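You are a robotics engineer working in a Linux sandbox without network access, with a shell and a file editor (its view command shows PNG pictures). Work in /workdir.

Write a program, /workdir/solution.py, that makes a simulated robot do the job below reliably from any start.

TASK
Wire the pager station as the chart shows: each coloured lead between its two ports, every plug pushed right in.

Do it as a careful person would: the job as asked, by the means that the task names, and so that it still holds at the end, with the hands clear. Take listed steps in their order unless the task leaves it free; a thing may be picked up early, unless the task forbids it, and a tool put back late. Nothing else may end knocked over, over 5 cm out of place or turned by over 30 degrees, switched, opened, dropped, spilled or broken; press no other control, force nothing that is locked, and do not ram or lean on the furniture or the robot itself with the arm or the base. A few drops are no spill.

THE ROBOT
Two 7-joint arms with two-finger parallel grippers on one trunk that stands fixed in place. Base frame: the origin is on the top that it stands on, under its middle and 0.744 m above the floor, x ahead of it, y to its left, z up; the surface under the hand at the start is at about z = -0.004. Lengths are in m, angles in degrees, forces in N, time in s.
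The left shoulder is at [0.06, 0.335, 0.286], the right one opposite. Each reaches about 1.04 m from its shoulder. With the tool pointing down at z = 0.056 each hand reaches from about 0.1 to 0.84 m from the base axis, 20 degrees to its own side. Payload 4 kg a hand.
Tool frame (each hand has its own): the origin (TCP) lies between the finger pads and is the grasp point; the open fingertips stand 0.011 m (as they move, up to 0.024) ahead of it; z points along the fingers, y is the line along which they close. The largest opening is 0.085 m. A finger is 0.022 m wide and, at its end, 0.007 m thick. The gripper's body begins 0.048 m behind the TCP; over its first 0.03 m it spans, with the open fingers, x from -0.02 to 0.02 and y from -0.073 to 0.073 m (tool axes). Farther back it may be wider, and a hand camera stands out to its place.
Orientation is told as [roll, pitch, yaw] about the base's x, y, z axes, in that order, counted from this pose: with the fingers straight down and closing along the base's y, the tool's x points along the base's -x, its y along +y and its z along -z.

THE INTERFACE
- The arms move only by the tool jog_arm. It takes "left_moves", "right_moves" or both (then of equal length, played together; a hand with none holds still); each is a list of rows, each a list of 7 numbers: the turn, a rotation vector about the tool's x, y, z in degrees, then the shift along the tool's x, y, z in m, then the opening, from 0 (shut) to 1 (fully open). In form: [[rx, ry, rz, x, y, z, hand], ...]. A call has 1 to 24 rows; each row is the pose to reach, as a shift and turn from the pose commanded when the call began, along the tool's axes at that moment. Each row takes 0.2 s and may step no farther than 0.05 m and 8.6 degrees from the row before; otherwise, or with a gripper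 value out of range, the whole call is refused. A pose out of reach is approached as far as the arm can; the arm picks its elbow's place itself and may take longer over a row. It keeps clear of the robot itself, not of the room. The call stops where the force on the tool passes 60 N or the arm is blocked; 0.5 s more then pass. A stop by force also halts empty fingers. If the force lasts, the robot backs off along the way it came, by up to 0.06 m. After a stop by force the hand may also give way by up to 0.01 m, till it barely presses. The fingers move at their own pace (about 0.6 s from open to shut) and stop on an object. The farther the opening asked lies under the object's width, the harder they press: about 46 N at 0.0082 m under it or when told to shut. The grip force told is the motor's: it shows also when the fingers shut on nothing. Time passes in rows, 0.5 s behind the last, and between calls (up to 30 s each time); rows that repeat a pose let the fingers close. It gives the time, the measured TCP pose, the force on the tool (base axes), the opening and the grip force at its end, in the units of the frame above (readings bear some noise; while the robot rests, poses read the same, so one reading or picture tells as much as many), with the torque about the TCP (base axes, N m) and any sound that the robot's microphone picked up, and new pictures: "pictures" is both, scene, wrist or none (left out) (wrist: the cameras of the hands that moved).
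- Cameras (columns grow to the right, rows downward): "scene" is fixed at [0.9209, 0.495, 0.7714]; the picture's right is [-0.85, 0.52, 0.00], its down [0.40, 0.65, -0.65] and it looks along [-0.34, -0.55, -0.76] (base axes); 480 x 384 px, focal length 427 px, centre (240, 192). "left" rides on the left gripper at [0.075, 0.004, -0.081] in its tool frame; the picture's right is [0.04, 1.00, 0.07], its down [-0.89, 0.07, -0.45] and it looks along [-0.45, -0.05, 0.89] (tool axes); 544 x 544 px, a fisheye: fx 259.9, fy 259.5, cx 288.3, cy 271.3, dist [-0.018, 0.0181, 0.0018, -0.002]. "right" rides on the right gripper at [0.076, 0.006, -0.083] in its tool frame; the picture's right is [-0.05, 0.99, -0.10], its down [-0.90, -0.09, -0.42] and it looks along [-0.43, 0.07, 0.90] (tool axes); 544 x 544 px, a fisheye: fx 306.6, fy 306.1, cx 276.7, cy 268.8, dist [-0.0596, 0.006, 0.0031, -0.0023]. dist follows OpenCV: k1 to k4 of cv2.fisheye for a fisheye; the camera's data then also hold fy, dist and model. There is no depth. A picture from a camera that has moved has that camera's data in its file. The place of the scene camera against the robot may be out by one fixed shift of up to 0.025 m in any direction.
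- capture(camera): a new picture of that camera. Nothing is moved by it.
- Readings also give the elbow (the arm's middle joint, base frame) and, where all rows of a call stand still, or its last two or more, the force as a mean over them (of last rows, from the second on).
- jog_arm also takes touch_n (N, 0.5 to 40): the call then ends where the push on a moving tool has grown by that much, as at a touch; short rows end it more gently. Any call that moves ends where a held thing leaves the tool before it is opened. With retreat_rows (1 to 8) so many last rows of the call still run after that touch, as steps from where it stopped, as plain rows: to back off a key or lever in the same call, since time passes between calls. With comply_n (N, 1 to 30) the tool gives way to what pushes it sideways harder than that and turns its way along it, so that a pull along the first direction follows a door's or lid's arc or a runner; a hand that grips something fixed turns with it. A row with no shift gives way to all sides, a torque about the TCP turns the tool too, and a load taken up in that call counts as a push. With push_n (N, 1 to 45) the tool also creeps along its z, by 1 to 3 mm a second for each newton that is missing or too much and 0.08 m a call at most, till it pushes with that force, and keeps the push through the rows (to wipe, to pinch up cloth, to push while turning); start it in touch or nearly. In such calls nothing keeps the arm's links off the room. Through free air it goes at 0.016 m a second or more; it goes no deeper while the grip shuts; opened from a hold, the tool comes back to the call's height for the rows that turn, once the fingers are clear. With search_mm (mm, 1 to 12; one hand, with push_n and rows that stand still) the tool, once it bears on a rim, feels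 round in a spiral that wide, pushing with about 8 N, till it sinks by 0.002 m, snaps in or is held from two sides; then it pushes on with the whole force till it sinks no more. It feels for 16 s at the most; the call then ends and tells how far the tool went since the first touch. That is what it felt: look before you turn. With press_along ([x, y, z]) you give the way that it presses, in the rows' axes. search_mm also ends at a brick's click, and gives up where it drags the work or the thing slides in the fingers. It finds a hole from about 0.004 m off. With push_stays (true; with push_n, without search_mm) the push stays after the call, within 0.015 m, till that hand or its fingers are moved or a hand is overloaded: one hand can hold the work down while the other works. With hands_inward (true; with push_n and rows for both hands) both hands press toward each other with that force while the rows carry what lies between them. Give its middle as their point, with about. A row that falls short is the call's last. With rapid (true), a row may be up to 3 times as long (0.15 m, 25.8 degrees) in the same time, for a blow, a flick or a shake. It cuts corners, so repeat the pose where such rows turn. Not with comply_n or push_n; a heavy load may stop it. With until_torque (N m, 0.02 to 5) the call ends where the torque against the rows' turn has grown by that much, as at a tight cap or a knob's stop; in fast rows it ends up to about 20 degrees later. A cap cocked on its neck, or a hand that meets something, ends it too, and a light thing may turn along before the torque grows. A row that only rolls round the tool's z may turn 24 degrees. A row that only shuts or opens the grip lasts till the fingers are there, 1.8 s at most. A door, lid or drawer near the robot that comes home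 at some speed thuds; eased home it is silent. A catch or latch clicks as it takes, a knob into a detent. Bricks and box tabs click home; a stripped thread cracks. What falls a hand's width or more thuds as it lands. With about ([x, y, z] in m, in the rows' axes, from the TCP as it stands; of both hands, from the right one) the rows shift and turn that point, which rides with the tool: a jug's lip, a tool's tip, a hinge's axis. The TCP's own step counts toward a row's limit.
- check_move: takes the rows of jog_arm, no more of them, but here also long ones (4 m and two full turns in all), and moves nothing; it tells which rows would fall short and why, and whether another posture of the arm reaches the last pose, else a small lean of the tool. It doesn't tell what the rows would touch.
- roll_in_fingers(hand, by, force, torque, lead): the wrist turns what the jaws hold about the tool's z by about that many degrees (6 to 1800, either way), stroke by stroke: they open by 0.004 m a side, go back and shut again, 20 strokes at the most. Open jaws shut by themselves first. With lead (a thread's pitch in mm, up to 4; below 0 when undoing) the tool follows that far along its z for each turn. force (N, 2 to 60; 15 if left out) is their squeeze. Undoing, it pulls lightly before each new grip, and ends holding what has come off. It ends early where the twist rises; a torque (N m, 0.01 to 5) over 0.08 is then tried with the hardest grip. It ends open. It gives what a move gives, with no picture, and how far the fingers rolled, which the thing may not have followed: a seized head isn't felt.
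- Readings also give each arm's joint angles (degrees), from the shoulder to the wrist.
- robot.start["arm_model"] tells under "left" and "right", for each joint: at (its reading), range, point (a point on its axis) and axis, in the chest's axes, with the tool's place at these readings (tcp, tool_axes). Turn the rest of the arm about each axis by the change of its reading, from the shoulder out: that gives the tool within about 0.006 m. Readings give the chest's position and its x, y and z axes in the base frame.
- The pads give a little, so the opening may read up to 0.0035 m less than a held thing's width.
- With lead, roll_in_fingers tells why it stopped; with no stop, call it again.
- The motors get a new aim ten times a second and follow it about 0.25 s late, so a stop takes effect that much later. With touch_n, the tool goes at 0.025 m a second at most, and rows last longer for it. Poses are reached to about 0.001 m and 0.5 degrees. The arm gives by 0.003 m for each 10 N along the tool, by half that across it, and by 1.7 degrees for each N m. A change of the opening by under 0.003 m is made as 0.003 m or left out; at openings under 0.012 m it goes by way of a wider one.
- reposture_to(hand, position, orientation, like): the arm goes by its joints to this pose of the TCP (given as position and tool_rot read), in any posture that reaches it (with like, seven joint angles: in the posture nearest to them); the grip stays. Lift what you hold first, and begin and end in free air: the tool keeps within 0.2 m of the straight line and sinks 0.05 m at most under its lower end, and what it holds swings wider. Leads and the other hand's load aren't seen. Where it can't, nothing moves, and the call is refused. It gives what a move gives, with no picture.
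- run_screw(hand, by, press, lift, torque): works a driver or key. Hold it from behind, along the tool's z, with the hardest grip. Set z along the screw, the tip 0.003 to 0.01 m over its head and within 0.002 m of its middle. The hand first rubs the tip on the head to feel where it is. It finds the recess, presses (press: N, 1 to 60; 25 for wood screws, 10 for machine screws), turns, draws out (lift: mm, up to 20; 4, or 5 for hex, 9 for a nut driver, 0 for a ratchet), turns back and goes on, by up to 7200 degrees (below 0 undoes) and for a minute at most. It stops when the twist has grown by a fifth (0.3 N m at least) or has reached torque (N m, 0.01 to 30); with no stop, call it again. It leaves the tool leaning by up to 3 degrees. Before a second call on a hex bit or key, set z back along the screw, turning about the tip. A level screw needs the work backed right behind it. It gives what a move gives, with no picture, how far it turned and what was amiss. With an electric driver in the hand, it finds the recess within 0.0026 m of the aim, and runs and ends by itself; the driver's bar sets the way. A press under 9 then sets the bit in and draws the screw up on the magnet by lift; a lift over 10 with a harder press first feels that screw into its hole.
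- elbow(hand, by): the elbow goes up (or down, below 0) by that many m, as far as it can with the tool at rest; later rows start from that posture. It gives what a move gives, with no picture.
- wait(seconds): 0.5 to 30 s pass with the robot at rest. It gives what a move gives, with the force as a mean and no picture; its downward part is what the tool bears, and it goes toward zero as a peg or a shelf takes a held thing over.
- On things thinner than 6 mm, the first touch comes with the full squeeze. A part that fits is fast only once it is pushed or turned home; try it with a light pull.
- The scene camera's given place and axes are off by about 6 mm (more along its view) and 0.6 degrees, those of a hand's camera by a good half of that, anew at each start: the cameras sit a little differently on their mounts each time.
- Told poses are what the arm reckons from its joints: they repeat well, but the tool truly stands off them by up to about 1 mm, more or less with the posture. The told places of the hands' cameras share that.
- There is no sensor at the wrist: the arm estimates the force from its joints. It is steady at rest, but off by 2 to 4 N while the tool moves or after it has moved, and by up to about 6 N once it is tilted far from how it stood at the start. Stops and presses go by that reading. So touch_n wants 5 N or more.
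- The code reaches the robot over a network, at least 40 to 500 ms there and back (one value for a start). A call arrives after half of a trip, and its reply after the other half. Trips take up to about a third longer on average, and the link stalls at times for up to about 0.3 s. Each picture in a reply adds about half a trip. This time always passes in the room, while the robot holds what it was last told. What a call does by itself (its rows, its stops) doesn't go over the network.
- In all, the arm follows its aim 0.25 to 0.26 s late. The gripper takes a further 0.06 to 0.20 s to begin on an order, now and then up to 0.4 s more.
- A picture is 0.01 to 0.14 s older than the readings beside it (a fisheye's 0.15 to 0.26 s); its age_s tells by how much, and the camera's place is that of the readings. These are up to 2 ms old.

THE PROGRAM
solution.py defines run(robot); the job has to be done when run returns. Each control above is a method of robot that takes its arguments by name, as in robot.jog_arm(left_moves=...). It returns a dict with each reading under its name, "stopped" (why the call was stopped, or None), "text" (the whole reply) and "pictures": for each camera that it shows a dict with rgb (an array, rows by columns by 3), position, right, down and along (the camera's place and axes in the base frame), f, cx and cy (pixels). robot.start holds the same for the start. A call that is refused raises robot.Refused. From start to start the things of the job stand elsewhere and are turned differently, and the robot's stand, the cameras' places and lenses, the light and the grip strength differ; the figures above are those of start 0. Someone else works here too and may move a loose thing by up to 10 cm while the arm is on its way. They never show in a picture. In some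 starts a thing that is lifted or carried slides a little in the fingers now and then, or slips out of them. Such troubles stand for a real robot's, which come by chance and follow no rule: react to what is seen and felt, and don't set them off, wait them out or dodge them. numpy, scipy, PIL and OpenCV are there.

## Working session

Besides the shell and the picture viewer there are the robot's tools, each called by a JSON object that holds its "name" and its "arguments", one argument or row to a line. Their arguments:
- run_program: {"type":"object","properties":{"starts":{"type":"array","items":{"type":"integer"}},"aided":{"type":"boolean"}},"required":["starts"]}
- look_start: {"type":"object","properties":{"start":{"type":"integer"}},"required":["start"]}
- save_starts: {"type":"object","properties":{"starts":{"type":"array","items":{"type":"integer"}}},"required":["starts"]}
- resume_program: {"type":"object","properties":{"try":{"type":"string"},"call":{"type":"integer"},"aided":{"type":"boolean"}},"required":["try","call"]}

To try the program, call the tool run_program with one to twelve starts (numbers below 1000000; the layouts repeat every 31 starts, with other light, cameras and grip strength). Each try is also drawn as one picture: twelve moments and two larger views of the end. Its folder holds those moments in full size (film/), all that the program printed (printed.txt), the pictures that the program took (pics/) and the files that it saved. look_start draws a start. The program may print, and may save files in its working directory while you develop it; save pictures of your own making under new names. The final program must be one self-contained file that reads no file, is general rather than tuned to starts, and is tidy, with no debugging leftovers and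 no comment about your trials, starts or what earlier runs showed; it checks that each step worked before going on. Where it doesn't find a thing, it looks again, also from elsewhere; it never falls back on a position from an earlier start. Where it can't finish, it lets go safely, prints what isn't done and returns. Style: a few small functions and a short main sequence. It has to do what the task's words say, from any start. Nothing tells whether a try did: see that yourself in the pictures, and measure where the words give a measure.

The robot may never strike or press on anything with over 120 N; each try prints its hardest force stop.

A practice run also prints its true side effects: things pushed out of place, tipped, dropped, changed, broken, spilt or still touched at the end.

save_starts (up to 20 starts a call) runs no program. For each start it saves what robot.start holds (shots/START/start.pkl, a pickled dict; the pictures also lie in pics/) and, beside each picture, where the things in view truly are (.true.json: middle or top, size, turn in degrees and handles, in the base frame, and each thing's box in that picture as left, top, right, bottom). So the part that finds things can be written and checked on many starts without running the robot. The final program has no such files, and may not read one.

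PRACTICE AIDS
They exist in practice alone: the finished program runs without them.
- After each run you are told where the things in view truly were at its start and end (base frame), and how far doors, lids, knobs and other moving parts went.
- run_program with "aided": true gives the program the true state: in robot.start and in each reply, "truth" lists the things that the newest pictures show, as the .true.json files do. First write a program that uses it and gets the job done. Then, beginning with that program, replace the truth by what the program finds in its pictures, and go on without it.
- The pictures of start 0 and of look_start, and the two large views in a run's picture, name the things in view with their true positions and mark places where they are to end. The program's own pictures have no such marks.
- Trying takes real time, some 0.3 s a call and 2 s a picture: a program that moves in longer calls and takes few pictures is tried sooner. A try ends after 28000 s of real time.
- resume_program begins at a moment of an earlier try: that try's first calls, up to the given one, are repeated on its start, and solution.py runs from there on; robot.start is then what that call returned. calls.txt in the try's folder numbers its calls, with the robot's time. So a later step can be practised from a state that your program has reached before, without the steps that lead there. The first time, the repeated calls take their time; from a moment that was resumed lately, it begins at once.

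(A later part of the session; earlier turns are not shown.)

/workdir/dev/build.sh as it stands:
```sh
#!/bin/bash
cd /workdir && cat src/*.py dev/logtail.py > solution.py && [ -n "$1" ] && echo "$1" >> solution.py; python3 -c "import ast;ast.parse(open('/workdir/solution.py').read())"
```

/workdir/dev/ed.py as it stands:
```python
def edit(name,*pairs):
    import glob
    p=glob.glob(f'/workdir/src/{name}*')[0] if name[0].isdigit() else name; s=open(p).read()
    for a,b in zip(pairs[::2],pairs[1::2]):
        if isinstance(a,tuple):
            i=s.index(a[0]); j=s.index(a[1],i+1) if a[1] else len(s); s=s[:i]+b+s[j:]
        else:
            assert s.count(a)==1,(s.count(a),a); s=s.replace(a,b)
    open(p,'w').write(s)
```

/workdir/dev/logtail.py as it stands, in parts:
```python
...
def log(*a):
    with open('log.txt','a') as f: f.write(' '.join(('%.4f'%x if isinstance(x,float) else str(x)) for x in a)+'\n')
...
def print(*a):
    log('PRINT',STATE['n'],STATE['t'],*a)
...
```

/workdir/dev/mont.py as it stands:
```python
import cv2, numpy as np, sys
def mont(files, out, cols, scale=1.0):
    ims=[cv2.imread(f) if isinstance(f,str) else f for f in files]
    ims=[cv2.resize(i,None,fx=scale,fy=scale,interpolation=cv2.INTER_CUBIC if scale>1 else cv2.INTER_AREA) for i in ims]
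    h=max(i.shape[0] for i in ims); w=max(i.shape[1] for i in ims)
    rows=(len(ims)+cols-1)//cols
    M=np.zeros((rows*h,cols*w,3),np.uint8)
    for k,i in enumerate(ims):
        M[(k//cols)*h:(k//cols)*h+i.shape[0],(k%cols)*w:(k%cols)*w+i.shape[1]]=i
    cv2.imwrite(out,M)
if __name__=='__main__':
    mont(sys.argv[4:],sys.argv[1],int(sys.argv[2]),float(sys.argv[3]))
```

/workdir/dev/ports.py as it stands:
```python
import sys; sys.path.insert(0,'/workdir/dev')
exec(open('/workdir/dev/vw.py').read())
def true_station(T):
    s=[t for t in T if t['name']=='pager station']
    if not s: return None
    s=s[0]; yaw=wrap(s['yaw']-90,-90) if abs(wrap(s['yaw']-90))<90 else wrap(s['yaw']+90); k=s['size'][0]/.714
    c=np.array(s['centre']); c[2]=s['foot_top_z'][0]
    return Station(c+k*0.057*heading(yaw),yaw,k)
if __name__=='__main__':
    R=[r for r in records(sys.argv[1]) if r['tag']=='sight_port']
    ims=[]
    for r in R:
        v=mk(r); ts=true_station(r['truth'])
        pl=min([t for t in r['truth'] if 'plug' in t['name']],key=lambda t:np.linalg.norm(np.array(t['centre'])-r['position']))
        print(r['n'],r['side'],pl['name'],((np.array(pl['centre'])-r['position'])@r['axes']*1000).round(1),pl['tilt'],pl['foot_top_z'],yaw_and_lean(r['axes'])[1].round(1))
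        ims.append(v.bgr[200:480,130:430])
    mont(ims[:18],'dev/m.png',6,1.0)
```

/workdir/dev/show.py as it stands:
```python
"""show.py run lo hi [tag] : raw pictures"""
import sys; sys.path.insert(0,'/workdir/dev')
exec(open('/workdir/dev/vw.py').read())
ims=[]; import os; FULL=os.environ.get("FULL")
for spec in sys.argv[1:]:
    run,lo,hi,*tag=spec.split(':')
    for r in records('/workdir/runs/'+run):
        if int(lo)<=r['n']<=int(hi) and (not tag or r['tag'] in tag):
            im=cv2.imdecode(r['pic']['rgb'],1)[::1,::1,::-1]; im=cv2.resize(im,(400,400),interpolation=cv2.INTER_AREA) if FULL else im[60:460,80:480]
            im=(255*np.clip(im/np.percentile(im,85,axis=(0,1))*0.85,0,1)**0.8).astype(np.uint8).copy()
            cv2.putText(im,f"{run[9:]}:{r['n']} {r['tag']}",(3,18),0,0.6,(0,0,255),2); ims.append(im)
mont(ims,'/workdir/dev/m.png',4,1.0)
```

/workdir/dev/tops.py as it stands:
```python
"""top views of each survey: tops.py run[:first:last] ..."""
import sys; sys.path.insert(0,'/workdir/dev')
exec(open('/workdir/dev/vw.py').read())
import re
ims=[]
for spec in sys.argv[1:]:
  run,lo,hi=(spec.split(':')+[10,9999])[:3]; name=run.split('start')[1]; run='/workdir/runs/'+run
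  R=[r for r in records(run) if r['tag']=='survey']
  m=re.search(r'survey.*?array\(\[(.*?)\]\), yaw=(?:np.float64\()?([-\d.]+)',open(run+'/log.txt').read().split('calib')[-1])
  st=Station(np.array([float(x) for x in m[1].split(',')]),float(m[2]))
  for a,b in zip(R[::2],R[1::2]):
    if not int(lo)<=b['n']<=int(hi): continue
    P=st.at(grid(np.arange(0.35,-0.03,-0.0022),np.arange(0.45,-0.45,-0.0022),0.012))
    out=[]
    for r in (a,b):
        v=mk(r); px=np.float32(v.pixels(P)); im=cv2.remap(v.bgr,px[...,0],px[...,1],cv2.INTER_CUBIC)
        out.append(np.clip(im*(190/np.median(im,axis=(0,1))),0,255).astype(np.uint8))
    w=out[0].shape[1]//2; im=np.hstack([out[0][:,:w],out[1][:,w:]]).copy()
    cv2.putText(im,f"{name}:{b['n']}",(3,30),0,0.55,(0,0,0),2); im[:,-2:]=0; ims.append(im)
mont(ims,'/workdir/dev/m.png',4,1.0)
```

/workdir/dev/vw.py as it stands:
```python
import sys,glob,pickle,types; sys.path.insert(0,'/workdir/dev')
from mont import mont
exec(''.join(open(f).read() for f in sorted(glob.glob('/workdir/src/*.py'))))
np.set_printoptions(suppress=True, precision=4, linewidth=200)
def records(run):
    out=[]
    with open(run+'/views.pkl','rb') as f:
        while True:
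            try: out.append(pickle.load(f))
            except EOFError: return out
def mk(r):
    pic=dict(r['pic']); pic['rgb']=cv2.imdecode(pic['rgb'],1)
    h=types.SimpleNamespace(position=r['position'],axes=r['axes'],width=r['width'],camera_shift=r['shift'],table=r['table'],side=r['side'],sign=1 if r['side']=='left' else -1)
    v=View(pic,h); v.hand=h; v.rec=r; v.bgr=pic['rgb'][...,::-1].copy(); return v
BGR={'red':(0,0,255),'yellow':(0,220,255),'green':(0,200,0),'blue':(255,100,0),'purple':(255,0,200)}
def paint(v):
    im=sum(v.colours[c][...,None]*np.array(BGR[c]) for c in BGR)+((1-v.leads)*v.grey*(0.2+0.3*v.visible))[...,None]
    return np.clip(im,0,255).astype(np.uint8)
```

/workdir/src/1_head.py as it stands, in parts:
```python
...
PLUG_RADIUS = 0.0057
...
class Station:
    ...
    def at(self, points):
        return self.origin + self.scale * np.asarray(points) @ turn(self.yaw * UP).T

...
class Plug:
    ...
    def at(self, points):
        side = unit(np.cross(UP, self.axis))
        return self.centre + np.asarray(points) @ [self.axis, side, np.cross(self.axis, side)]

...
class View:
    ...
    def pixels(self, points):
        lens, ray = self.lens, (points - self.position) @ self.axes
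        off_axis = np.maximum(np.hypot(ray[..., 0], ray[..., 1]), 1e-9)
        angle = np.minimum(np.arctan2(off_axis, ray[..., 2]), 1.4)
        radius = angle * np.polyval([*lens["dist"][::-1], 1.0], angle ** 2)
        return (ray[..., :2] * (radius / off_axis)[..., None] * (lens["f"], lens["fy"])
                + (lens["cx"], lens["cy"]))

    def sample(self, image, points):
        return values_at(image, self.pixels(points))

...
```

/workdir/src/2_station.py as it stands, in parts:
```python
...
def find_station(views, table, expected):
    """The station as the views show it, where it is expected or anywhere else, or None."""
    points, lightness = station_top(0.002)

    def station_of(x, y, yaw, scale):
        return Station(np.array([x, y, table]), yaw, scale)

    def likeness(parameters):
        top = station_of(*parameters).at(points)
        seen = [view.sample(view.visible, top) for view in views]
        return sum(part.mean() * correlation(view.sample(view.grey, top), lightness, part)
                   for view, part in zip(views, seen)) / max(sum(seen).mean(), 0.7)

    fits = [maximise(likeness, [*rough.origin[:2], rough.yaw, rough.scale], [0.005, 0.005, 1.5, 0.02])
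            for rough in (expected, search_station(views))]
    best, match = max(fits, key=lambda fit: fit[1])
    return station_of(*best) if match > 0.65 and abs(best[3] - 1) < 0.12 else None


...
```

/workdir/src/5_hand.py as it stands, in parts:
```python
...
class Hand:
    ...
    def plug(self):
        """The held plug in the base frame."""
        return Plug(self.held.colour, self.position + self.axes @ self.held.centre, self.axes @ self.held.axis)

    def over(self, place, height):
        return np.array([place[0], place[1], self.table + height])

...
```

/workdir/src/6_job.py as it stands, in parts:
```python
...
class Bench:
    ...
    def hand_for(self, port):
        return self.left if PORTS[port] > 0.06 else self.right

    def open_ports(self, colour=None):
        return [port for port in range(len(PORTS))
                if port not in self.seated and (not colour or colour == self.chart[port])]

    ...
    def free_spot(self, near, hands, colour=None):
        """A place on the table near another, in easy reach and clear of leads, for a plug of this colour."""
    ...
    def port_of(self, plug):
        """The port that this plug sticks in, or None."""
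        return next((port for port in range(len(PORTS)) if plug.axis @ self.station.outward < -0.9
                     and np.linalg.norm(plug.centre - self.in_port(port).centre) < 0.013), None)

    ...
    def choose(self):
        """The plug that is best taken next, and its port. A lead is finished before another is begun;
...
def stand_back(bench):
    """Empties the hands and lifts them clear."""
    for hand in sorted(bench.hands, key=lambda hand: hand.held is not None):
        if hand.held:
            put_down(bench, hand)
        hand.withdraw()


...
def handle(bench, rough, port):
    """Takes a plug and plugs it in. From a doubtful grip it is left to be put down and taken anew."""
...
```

```bash
cd /workdir; cat > dev/st3.py <<'E'
import sys; sys.path.insert(0,'/workdir/dev')
src=open('/workdir/dev/vw.py').read()
exec(src)
s=open('/workdir/src/2_station.py').read().replace("    best, match = max(fits","    print([(f[0].round(3),round(f[1],2)) for f in fits])\n    best, match = max(fits"); exec(s)
for spec in sys.argv[1:]:
    run,hi=spec.split(':')
    R=[r for r in records('/workdir/runs/'+run) if r['tag']=='survey' and r['n']<=int(hi)]
    for a,b in zip(R[::2],R[1::2]):
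        print(run,b['n'],end=' '); find_station([mk(a),mk(b)],(a['table']+b['table'])/2,Station(np.array([.46,0,0]),0))
E
python3 dev/st3.py 026_start108:45 $(for i in 0 1 2 3 4 5 6 7 9; do echo 026_start10$i:8; done); FULL=1 python3 dev/show.py 026_start108:1:22
```

```text
026_start108 6 [(array([ 0.462, -0.039, -5.029,  0.954]), np.float64(0.34)), (array([  0.506,  -0.051, -13.932,   0.967]), np.float64(0.64))]
026_start108 10 [(array([ 0.463, -0.038, -5.077,  0.96 ]), np.float64(0.34)), (array([  0.506,  -0.051, -13.853,   0.967]), np.float64(0.64))]
026_start108 14 [(array([ 0.461, -0.013, -5.274,  1.039]), np.float64(0.27)), (array([  0.506,  -0.05 , -13.937,   0.966]), np.float64(0.63))]
026_start108 18 [(array([ 0.465, -0.04 , -4.329,  0.954]), np.float64(0.38)), (array([  0.505,  -0.052, -13.878,   0.969]), np.float64(0.73))]
026_start108 22 [(array([ 0.465, -0.04 , -5.039,  0.96 ]), np.float64(0.48)), (array([  0.507,  -0.053, -13.882,   0.966]), np.float64(0.74))]
026_start108 43 [(array([ 0.386, -0.046,  1.53 ,  0.924]), np.float64(0.61)), (array([  0.503,  -0.053, -13.823,   0.991]), np.float64(0.76))]
026_start100 6 [(array([ 0.451, -0.039, 13.154,  0.97 ]), np.float64(0.51)), (array([ 0.488, -0.042,  2.537,  0.982]), np.float64(0.78))]
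026_start101 6 [(array([ 0.469, -0.035,  9.24 ,  1.015]), np.float64(0.5)), (array([ 0.504, -0.041, -1.704,  1.023]), np.float64(0.81))]
026_start102 6 [(array([  0.398,  -0.012, -13.192,   0.804]), np.float64(0.43)), (array([  0.492,   0.017, -16.233,   0.986]), np.float64(0.66))]
026_start103 6 [(array([  0.502,   0.022, -10.695,   0.993]), np.float64(0.72)), (array([  0.502,   0.022, -10.684,   0.993]), np.float64(0.72))]
026_start104 6 [(array([ 0.452, -0.021, -9.929,  0.977]), np.float64(0.71)), (array([ 0.452, -0.021, -9.929,  0.977]), np.float64(0.71))]
026_start105 6 [(array([0.488, 0.005, 2.607, 0.946]), np.float64(0.71)), (array([0.488, 0.005, 2.613, 0.946]), np.float64(0.71))]
026_start106 6 [(array([ 0.454, -0.032, -3.276,  0.931]), np.float64(0.46)), (array([  0.492,  -0.044, -12.784,   0.935]), np.float64(0.7))]
026_start107 6 [(array([0.511, 0.002, 8.13 , 1.033]), np.float64(0.82)), (array([0.511, 0.002, 8.125, 1.033]), np.float64(0.82))]
026_start109 6 [(array([0.453, 0.029, 4.649, 0.77 ]), np.float64(0.48)), (array([0.478, 0.083, 5.645, 0.981]), np.float64(0.7))]
```

View /workdir/dev/m.png

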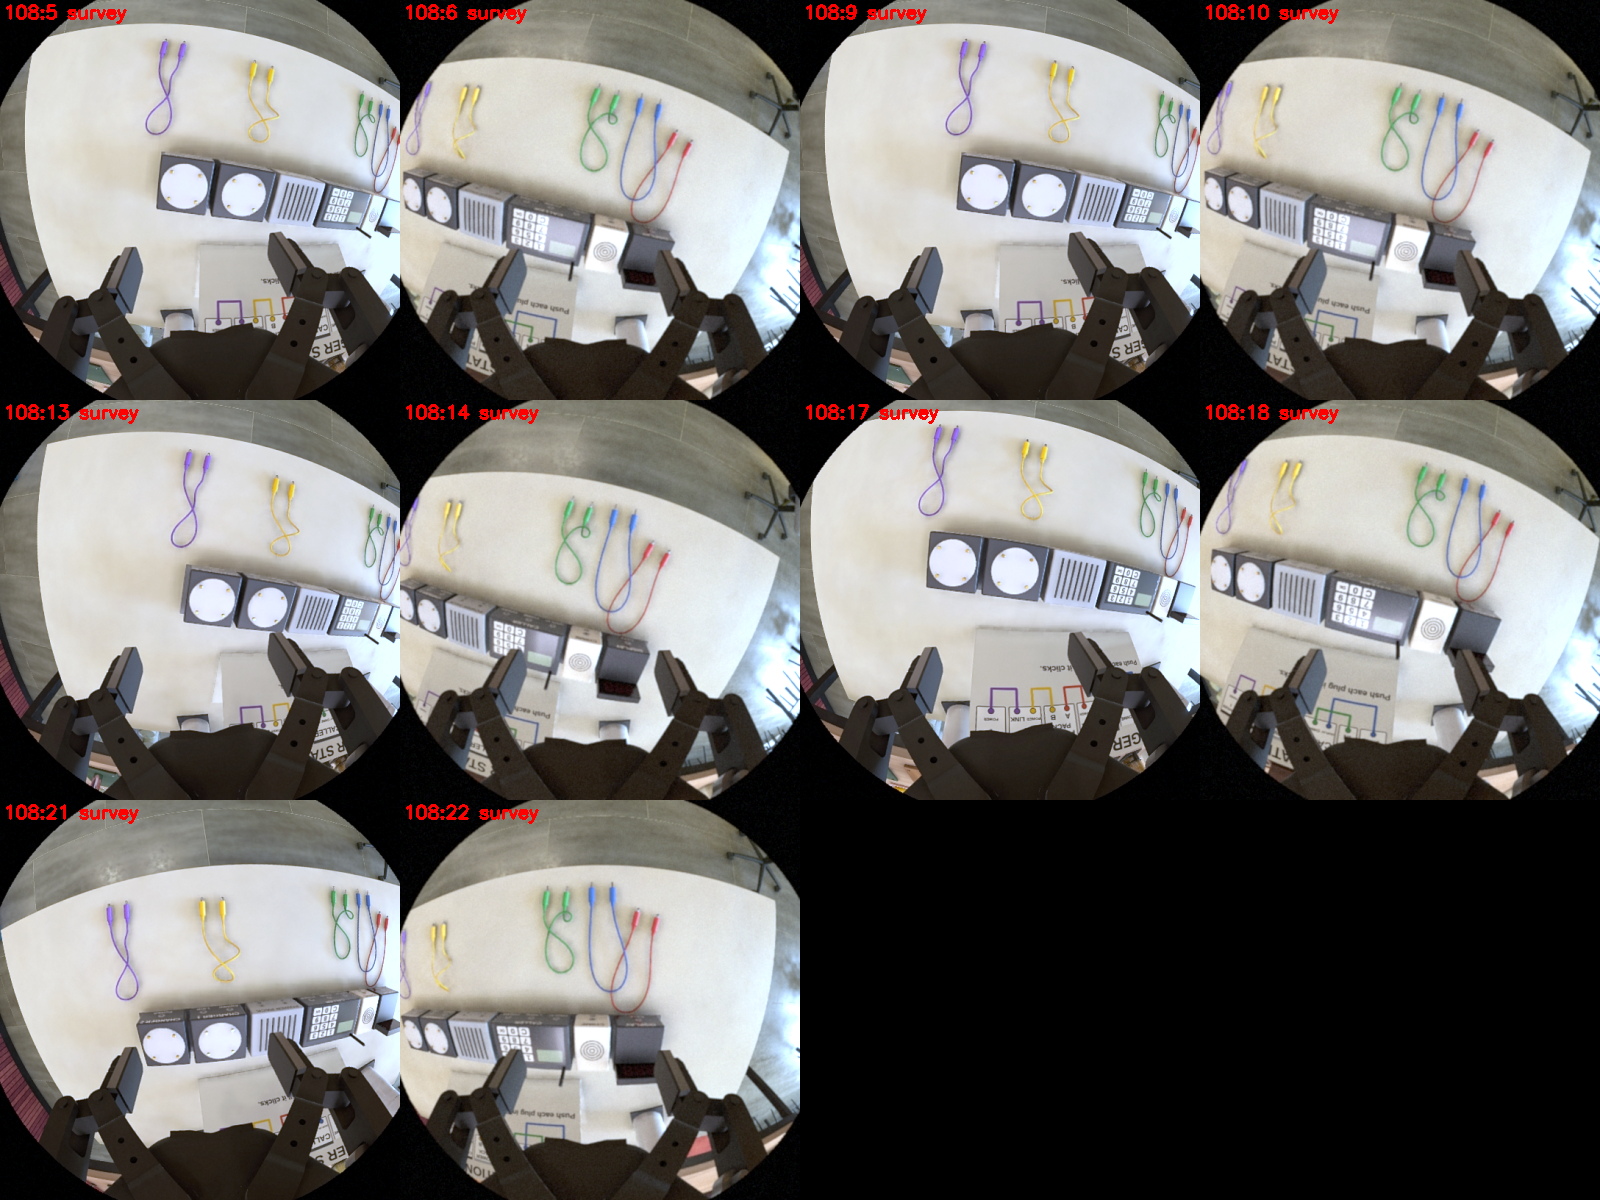

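```bash
cd /workdir; for r in runs/026_*; do echo -n "${r: -3}: "; grep -v "^filled\|^waiting\|^port\|^slide\|^clutter\|^calib\|^survey\|^chart\|^tipped\|^lowered\|^spot" $r/log.txt | python3 -c "
import sys,re
o=[]
for l in sys.stdin:
    if l.startswith('===='): o.append('|'+re.search(r\"colour='(.)\",l)[1])
    elif l.startswith('fit'): o.append(l.split()[-1][1:4])
    elif l.startswith('grasp'):
        a=float(l.split()[1]); o+= [] if abs(a+.003)<1e-4 else ['g%d'%round(a*1000)]
    elif l.startswith('snap'): o.append('S'+(l.split()[2] if l.split()[2]!='1' else '') if 'True' in l else 'NOSNAP')
    elif l.startswith('put'): o.append('DOWN')
    elif l.startswith('caught'): o.append('caught')
    elif l.startswith('POP'): o.append('POP')
print(' '.join(o))"; done; python3 dev/tops.py 026_start107:280:460 026_start108:40:190 026_start103:240:330
```

```text
100: |g .79 S |g .76 S |p .85 S |p .83 S |b .78 S |b .74 S6 |y .75 S |y .76 S |r .77 S |r .71 S
101: |y .68 S |y .63 S |g .80 DOWN |g .83 S |g .84 S |p .78 caught .64 g-5 S |p .79 S5 |r .86 S |r .87 S |b .81 caught .56 g-5 S5 |b .77 S6
102: |g .81 S |g .80 S |y .55 caught .73 g-5 S |y .79 S |b .69 S7 |b .81 S |p .74 g-1 S |p .67 S |r .80 S |r .84 S6
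103: |y .75 DOWN |y .69 S |y .73 S |g .82 caught .38 g-5 S |g .83 S |b .80 S5 |b .82 S |p .78 DOWN |p .58 g9 DOWN |p .64 S |p .68 g-27 DOWN |p .80 S |r .85 S |r .84 S
104: |g .81 S |g .83 S |y .71 S |y .58 S |p .80 S |p .76 S |r .83 S |r .87 S5 |b .61 g15 DOWN |b .60 g17 DOWN |b .74 g-1 S |b .54 g-13 DOWN |b .61 g-27 DOWN |b .67 g-27 DOWN |b .56 g17 DOWN |b .82 S
105: |g .80 S |g .74 S |y .76 S4 |y .75 S |b .75 caught .47 g-5 S |b .83 S |p .68 caught .73 g-5 S |p .77 S |r .81 S |r .84 S
106: |y .82 S |y .87 S |b .76 g-5 caught .63 g-5 S7 |b .84 S |p .84 S |p .79 S |g .83 S |g .83 S |r .85 S |r .84 S
107: |g .80 DOWN |g .82 S |g .83 DOWN |g .82 S |y .81 S |y .84 S |r .84 S |r .85 S |p .82 S |p .83 S |b .67 |b .66 g-25 caught .65 g-5 DOWN |b .80 g-1 S9 |b .63 g-23 DOWN |b .68 g7 DOWN |b .79 g-1 S5
108: |p .72 DOWN |p .72 S |p .67 DOWN |p .65 g-5 DOWN |p .68 S |y .81 DOWN |y .69 S |y .74 S |r .69 S |r .59 S |g .80 S |g .71 S |b .76 S6 |b .79 S7
109: |b .83 S |b .84 S |y .77 S |y .80 S |g .82 DOWN |g .82 S4 |g .75 S |r .81 S |r .84 S |p .81 S |p .82 S
110: |b .83 S |b .85 S |y .83 S |y .82 S |g .84 caught .50 g-5 S |g .83 S |r .72 S |r .75 S |p .79 S |p .76 S
111: |p .80 S |p .82 S |g .82 caught .68 g-5 S |g .78 g11 DOWN |g .80 S |y .76 g7 caught .68 g-5 DOWN |y .83 S |y .82 S5 |r .82 S5 |r .82 S |b .69 S |b .81 S
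```

View /workdir/dev/m.png

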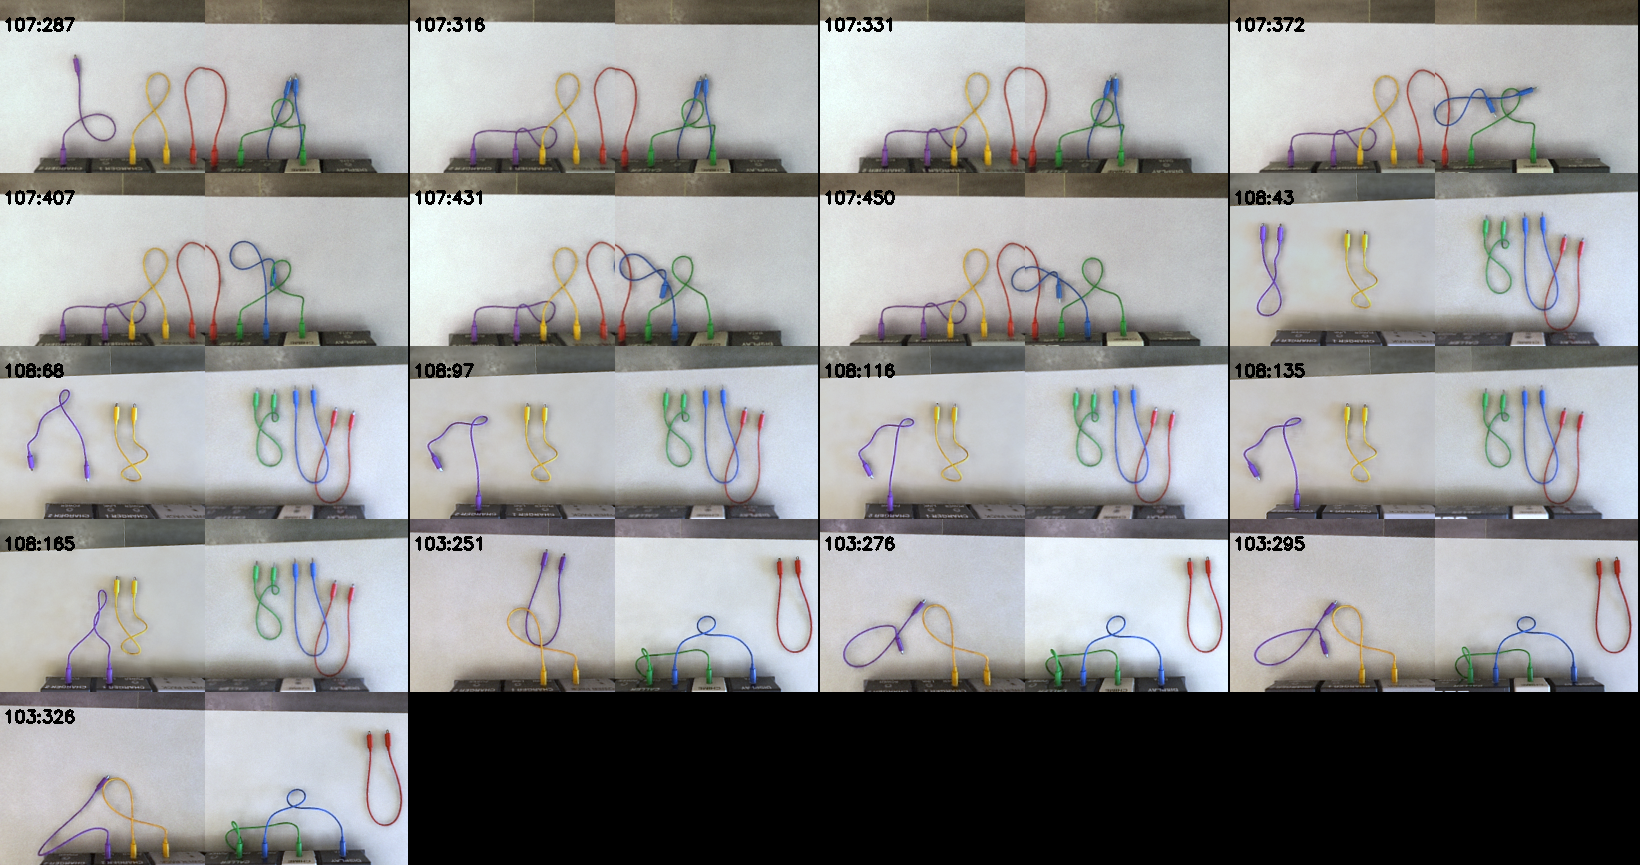

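```bash
cd /workdir; cat > dev/ex.py <<'E'
"""ex.py run:lo:hi ... : top examine views with masks"""
import sys; sys.path.insert(0,'/workdir/dev')
from ports import *
ims=[]
for spec in sys.argv[1:]:
    run,lo,hi=spec.split(':')
    R=[r for r in records('/workdir/runs/'+run) if r['tag']=='examine' and int(lo)<=r['n']<=int(hi)]
    for r in R[1::2]:
        v=mk(r); c=v.pixels(np.array([*r['position'][:2],r['table']])).astype(int)
        for x in (v.bgr,paint(v)):
            im=cv2.resize(x[max(c[1]-70,0):c[1]+70,c[0]-70:c[0]+70],(200,200)); cv2.putText(im,f"{run[9:]}:{r['n']}",(3,18),0,0.6,(0,0,255),2); ims.append(im)
mont(ims,'/workdir/dev/m.png',8,1.0)
E
python3 dev/ex.py 026_start108:60:150 026_start104:255:453; cp dev/m.png dev/m2.png; python3 dev/tops.py 026_start104:250:453; grep "^clutter" runs/026_start108/log.txt runs/026_start104/log.txt -h | tr '\n' ' '
```

```text
clutter [0.0, 0.0] clutter [0.0, 0.0] clutter [0.033, 0.033] clutter [0.037, 0.042] clutter [0.03, 0.03] clutter [0.0, 0.0] clutter [0.0, 0.0] clutter [0.0, 0.0] clutter [0.0, 0.0] clutter [0.019, 0.019] clutter [0.0, 0.0] clutter [0.0, 0.0] clutter [0.0, 0.0] clutter [0.0, 0.0] clutter [0.0, 0.0] clutter [0.0, 0.0] clutter [0.0, 0.0] clutter [0.0, 0.0] clutter [0.0, 0.0] clutter [0.0, 0.0] clutter [0.0, 0.0] clutter [0.0, 0.0] clutter [0.0, 0.061] clutter [0.0, 0.191] clutter [0.009, 0.014] clutter [0.003, 0.07] clutter [0.0, 0.093] clutter [0.019, 0.028] clutter [0.044, 0.07] clutter [0.0, 0.0] 
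```

View /workdir/dev/m2.png

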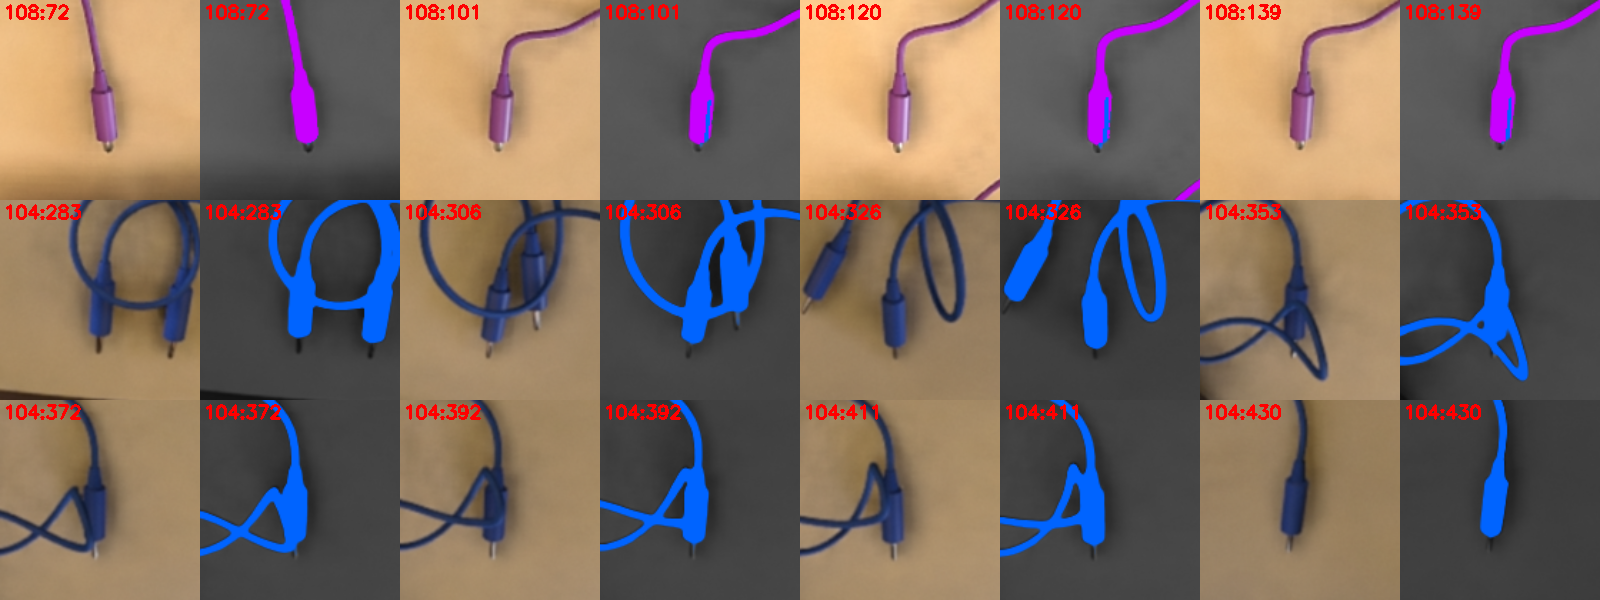

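View /workdir/dev/m.png

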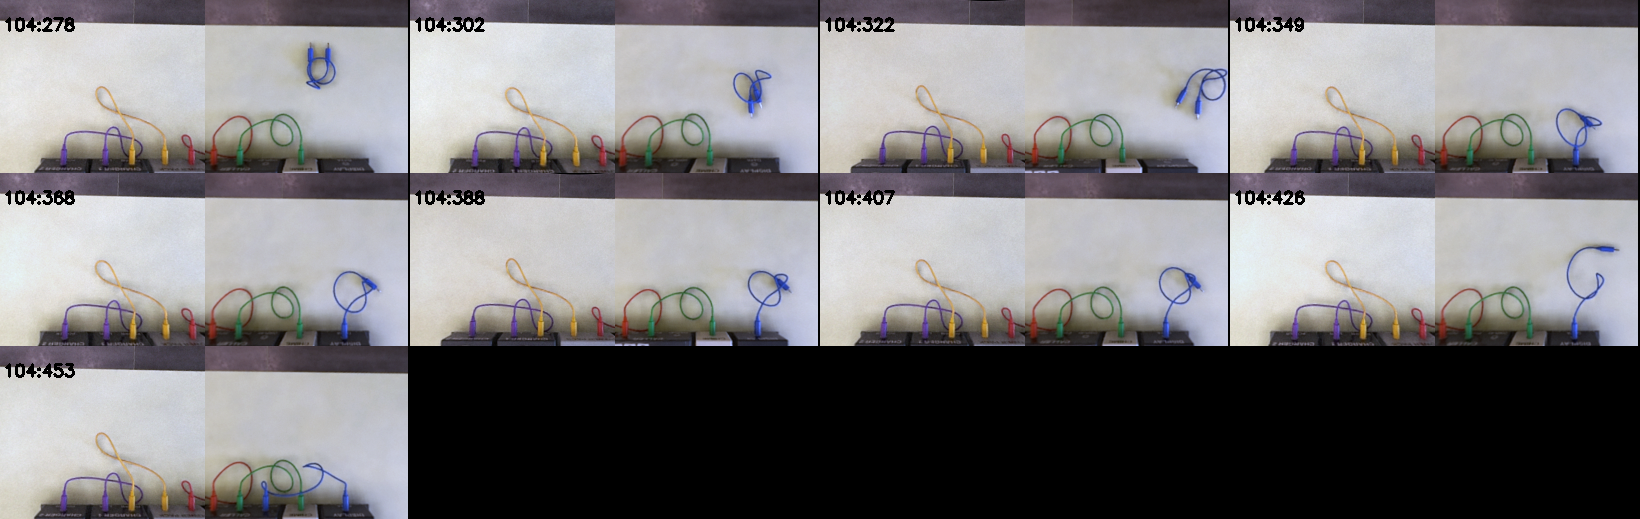

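```bash
cd /workdir/dev; python3 - <<'E'
from ed import edit
edit('1','''# Handling
''','''# Handling
WORK_AREA = np.array([0.46, 0.0, 0.0])  # the middle of what both hands reach; looking begins here
''')
edit('2','match > 0.65','match > 0.55','Station(np.array([0.47, 0.0, 0.0]), yaw)','Station(WORK_AREA, yaw)',
'np.arange(-0.28, 0.2, 0.005)','np.arange(-0.27, 0.21, 0.005)')
edit('4',('''    itself = view.sample''',None),'''    leads = view.sample(view.leads, plug.at(room))
    itself = view.sample(view.colours[plug.colour], plug.at(room)) * (abs(room[..., 1]) < 0.009)
    return np.mean((leads - itself) * (abs(room[..., 1]) > PLUG_RADIUS))


''')
edit('6','Station(np.array([0.46, 0.0, 0.0]), 0.0)','Station(WORK_AREA, 0.0)',
('''    """Lays the held plug on a free spot near its port''','''        log('put down\''''),
'''    """Lays the held plug on a free spot, or as near to that as its cord allows. The more often a
    freed lead has to be taken anew, the farther it is drawn out."""
    colour = hand.held.colour
    if hand.width > 0.002 and bench.port_of(hand.plug) is None:
        farther = 0.02 * min(len(bench.tried), 4) * (colour in bench.laid)
        spot = bench.free_spot(hand.over(hand.position + farther * bench.station.outward, 0),
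                               {hand, bench.hand_for(bench.chart.index(colour))}, colour)
''',
('''            if not bench.open_ports():
                print''',None),'''            if not bench.open_ports():
                break
            handle(bench, *bench.choose())
        except (Setback, robot.Refused) as trouble:
            print(f"Looking again: {trouble}.")
    stand_back(bench)
    left_open = ", ".join(str(port + 1) for port in bench.open_ports())
    print(f"Not done: no plug is seated in port {left_open}." if left_open else "All leads are plugged in.")
''')
E
cd ..; dev/build.sh "ROUNDS=30"; python3 dev/st3.py 026_start108:8 026_start102:8; tail -22 src/6_job.py; tail -12 src/4_plug.py
```

```text
026_start108 6 [(array([ 0.462, -0.039, -5.029,  0.954]), np.float64(0.34)), (array([  0.506,  -0.051, -13.927,   0.967]), np.float64(0.64))]
026_start102 6 [(array([  0.398,  -0.012, -13.192,   0.804]), np.float64(0.43)), (array([  0.492,   0.017, -16.221,   0.986]), np.float64(0.66))]
        lay_out(bench, hand, port)
    if hand is own and fit > 0.55 and squarely_held(hand.held):
        plug_in(bench, hand, port)


def run(robot):
    bench = Bench(robot)
    for _ in range(ROUNDS):
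        try:
            stand_back(bench)
            bench.survey()
            if not bench.chart:
                bench.prepare()
            bench.check_seated()
            if not bench.open_ports():
                break
            handle(bench, *bench.choose())
        except (Setback, robot.Refused) as trouble:
            print(f"Looking again: {trouble}.")
    stand_back(bench)
    left_open = ", ".join(str(port + 1) for port in bench.open_ports())
    print(f"Not done: no plug is seated in port {left_open}." if left_open else "All leads are plugged in.")
    best, fit = maximise(match, max(shifts, key=match), [0.001, 0.001])
    return plug_of(best), fit


def clutter(view, plug, along, aside=0.02):
    """How much of the room for the fingers is taken by leads, for a grip at this place on the plug."""
    room = grid(along + np.linspace(-0.013, 0.013, 27), np.linspace(-aside, aside, 41), -0.002)
    leads = view.sample(view.leads, plug.at(room))
    itself = view.sample(view.colours[plug.colour], plug.at(room)) * (abs(room[..., 1]) < 0.009)
    return np.mean((leads - itself) * (abs(room[..., 1]) > PLUG_RADIUS))
```

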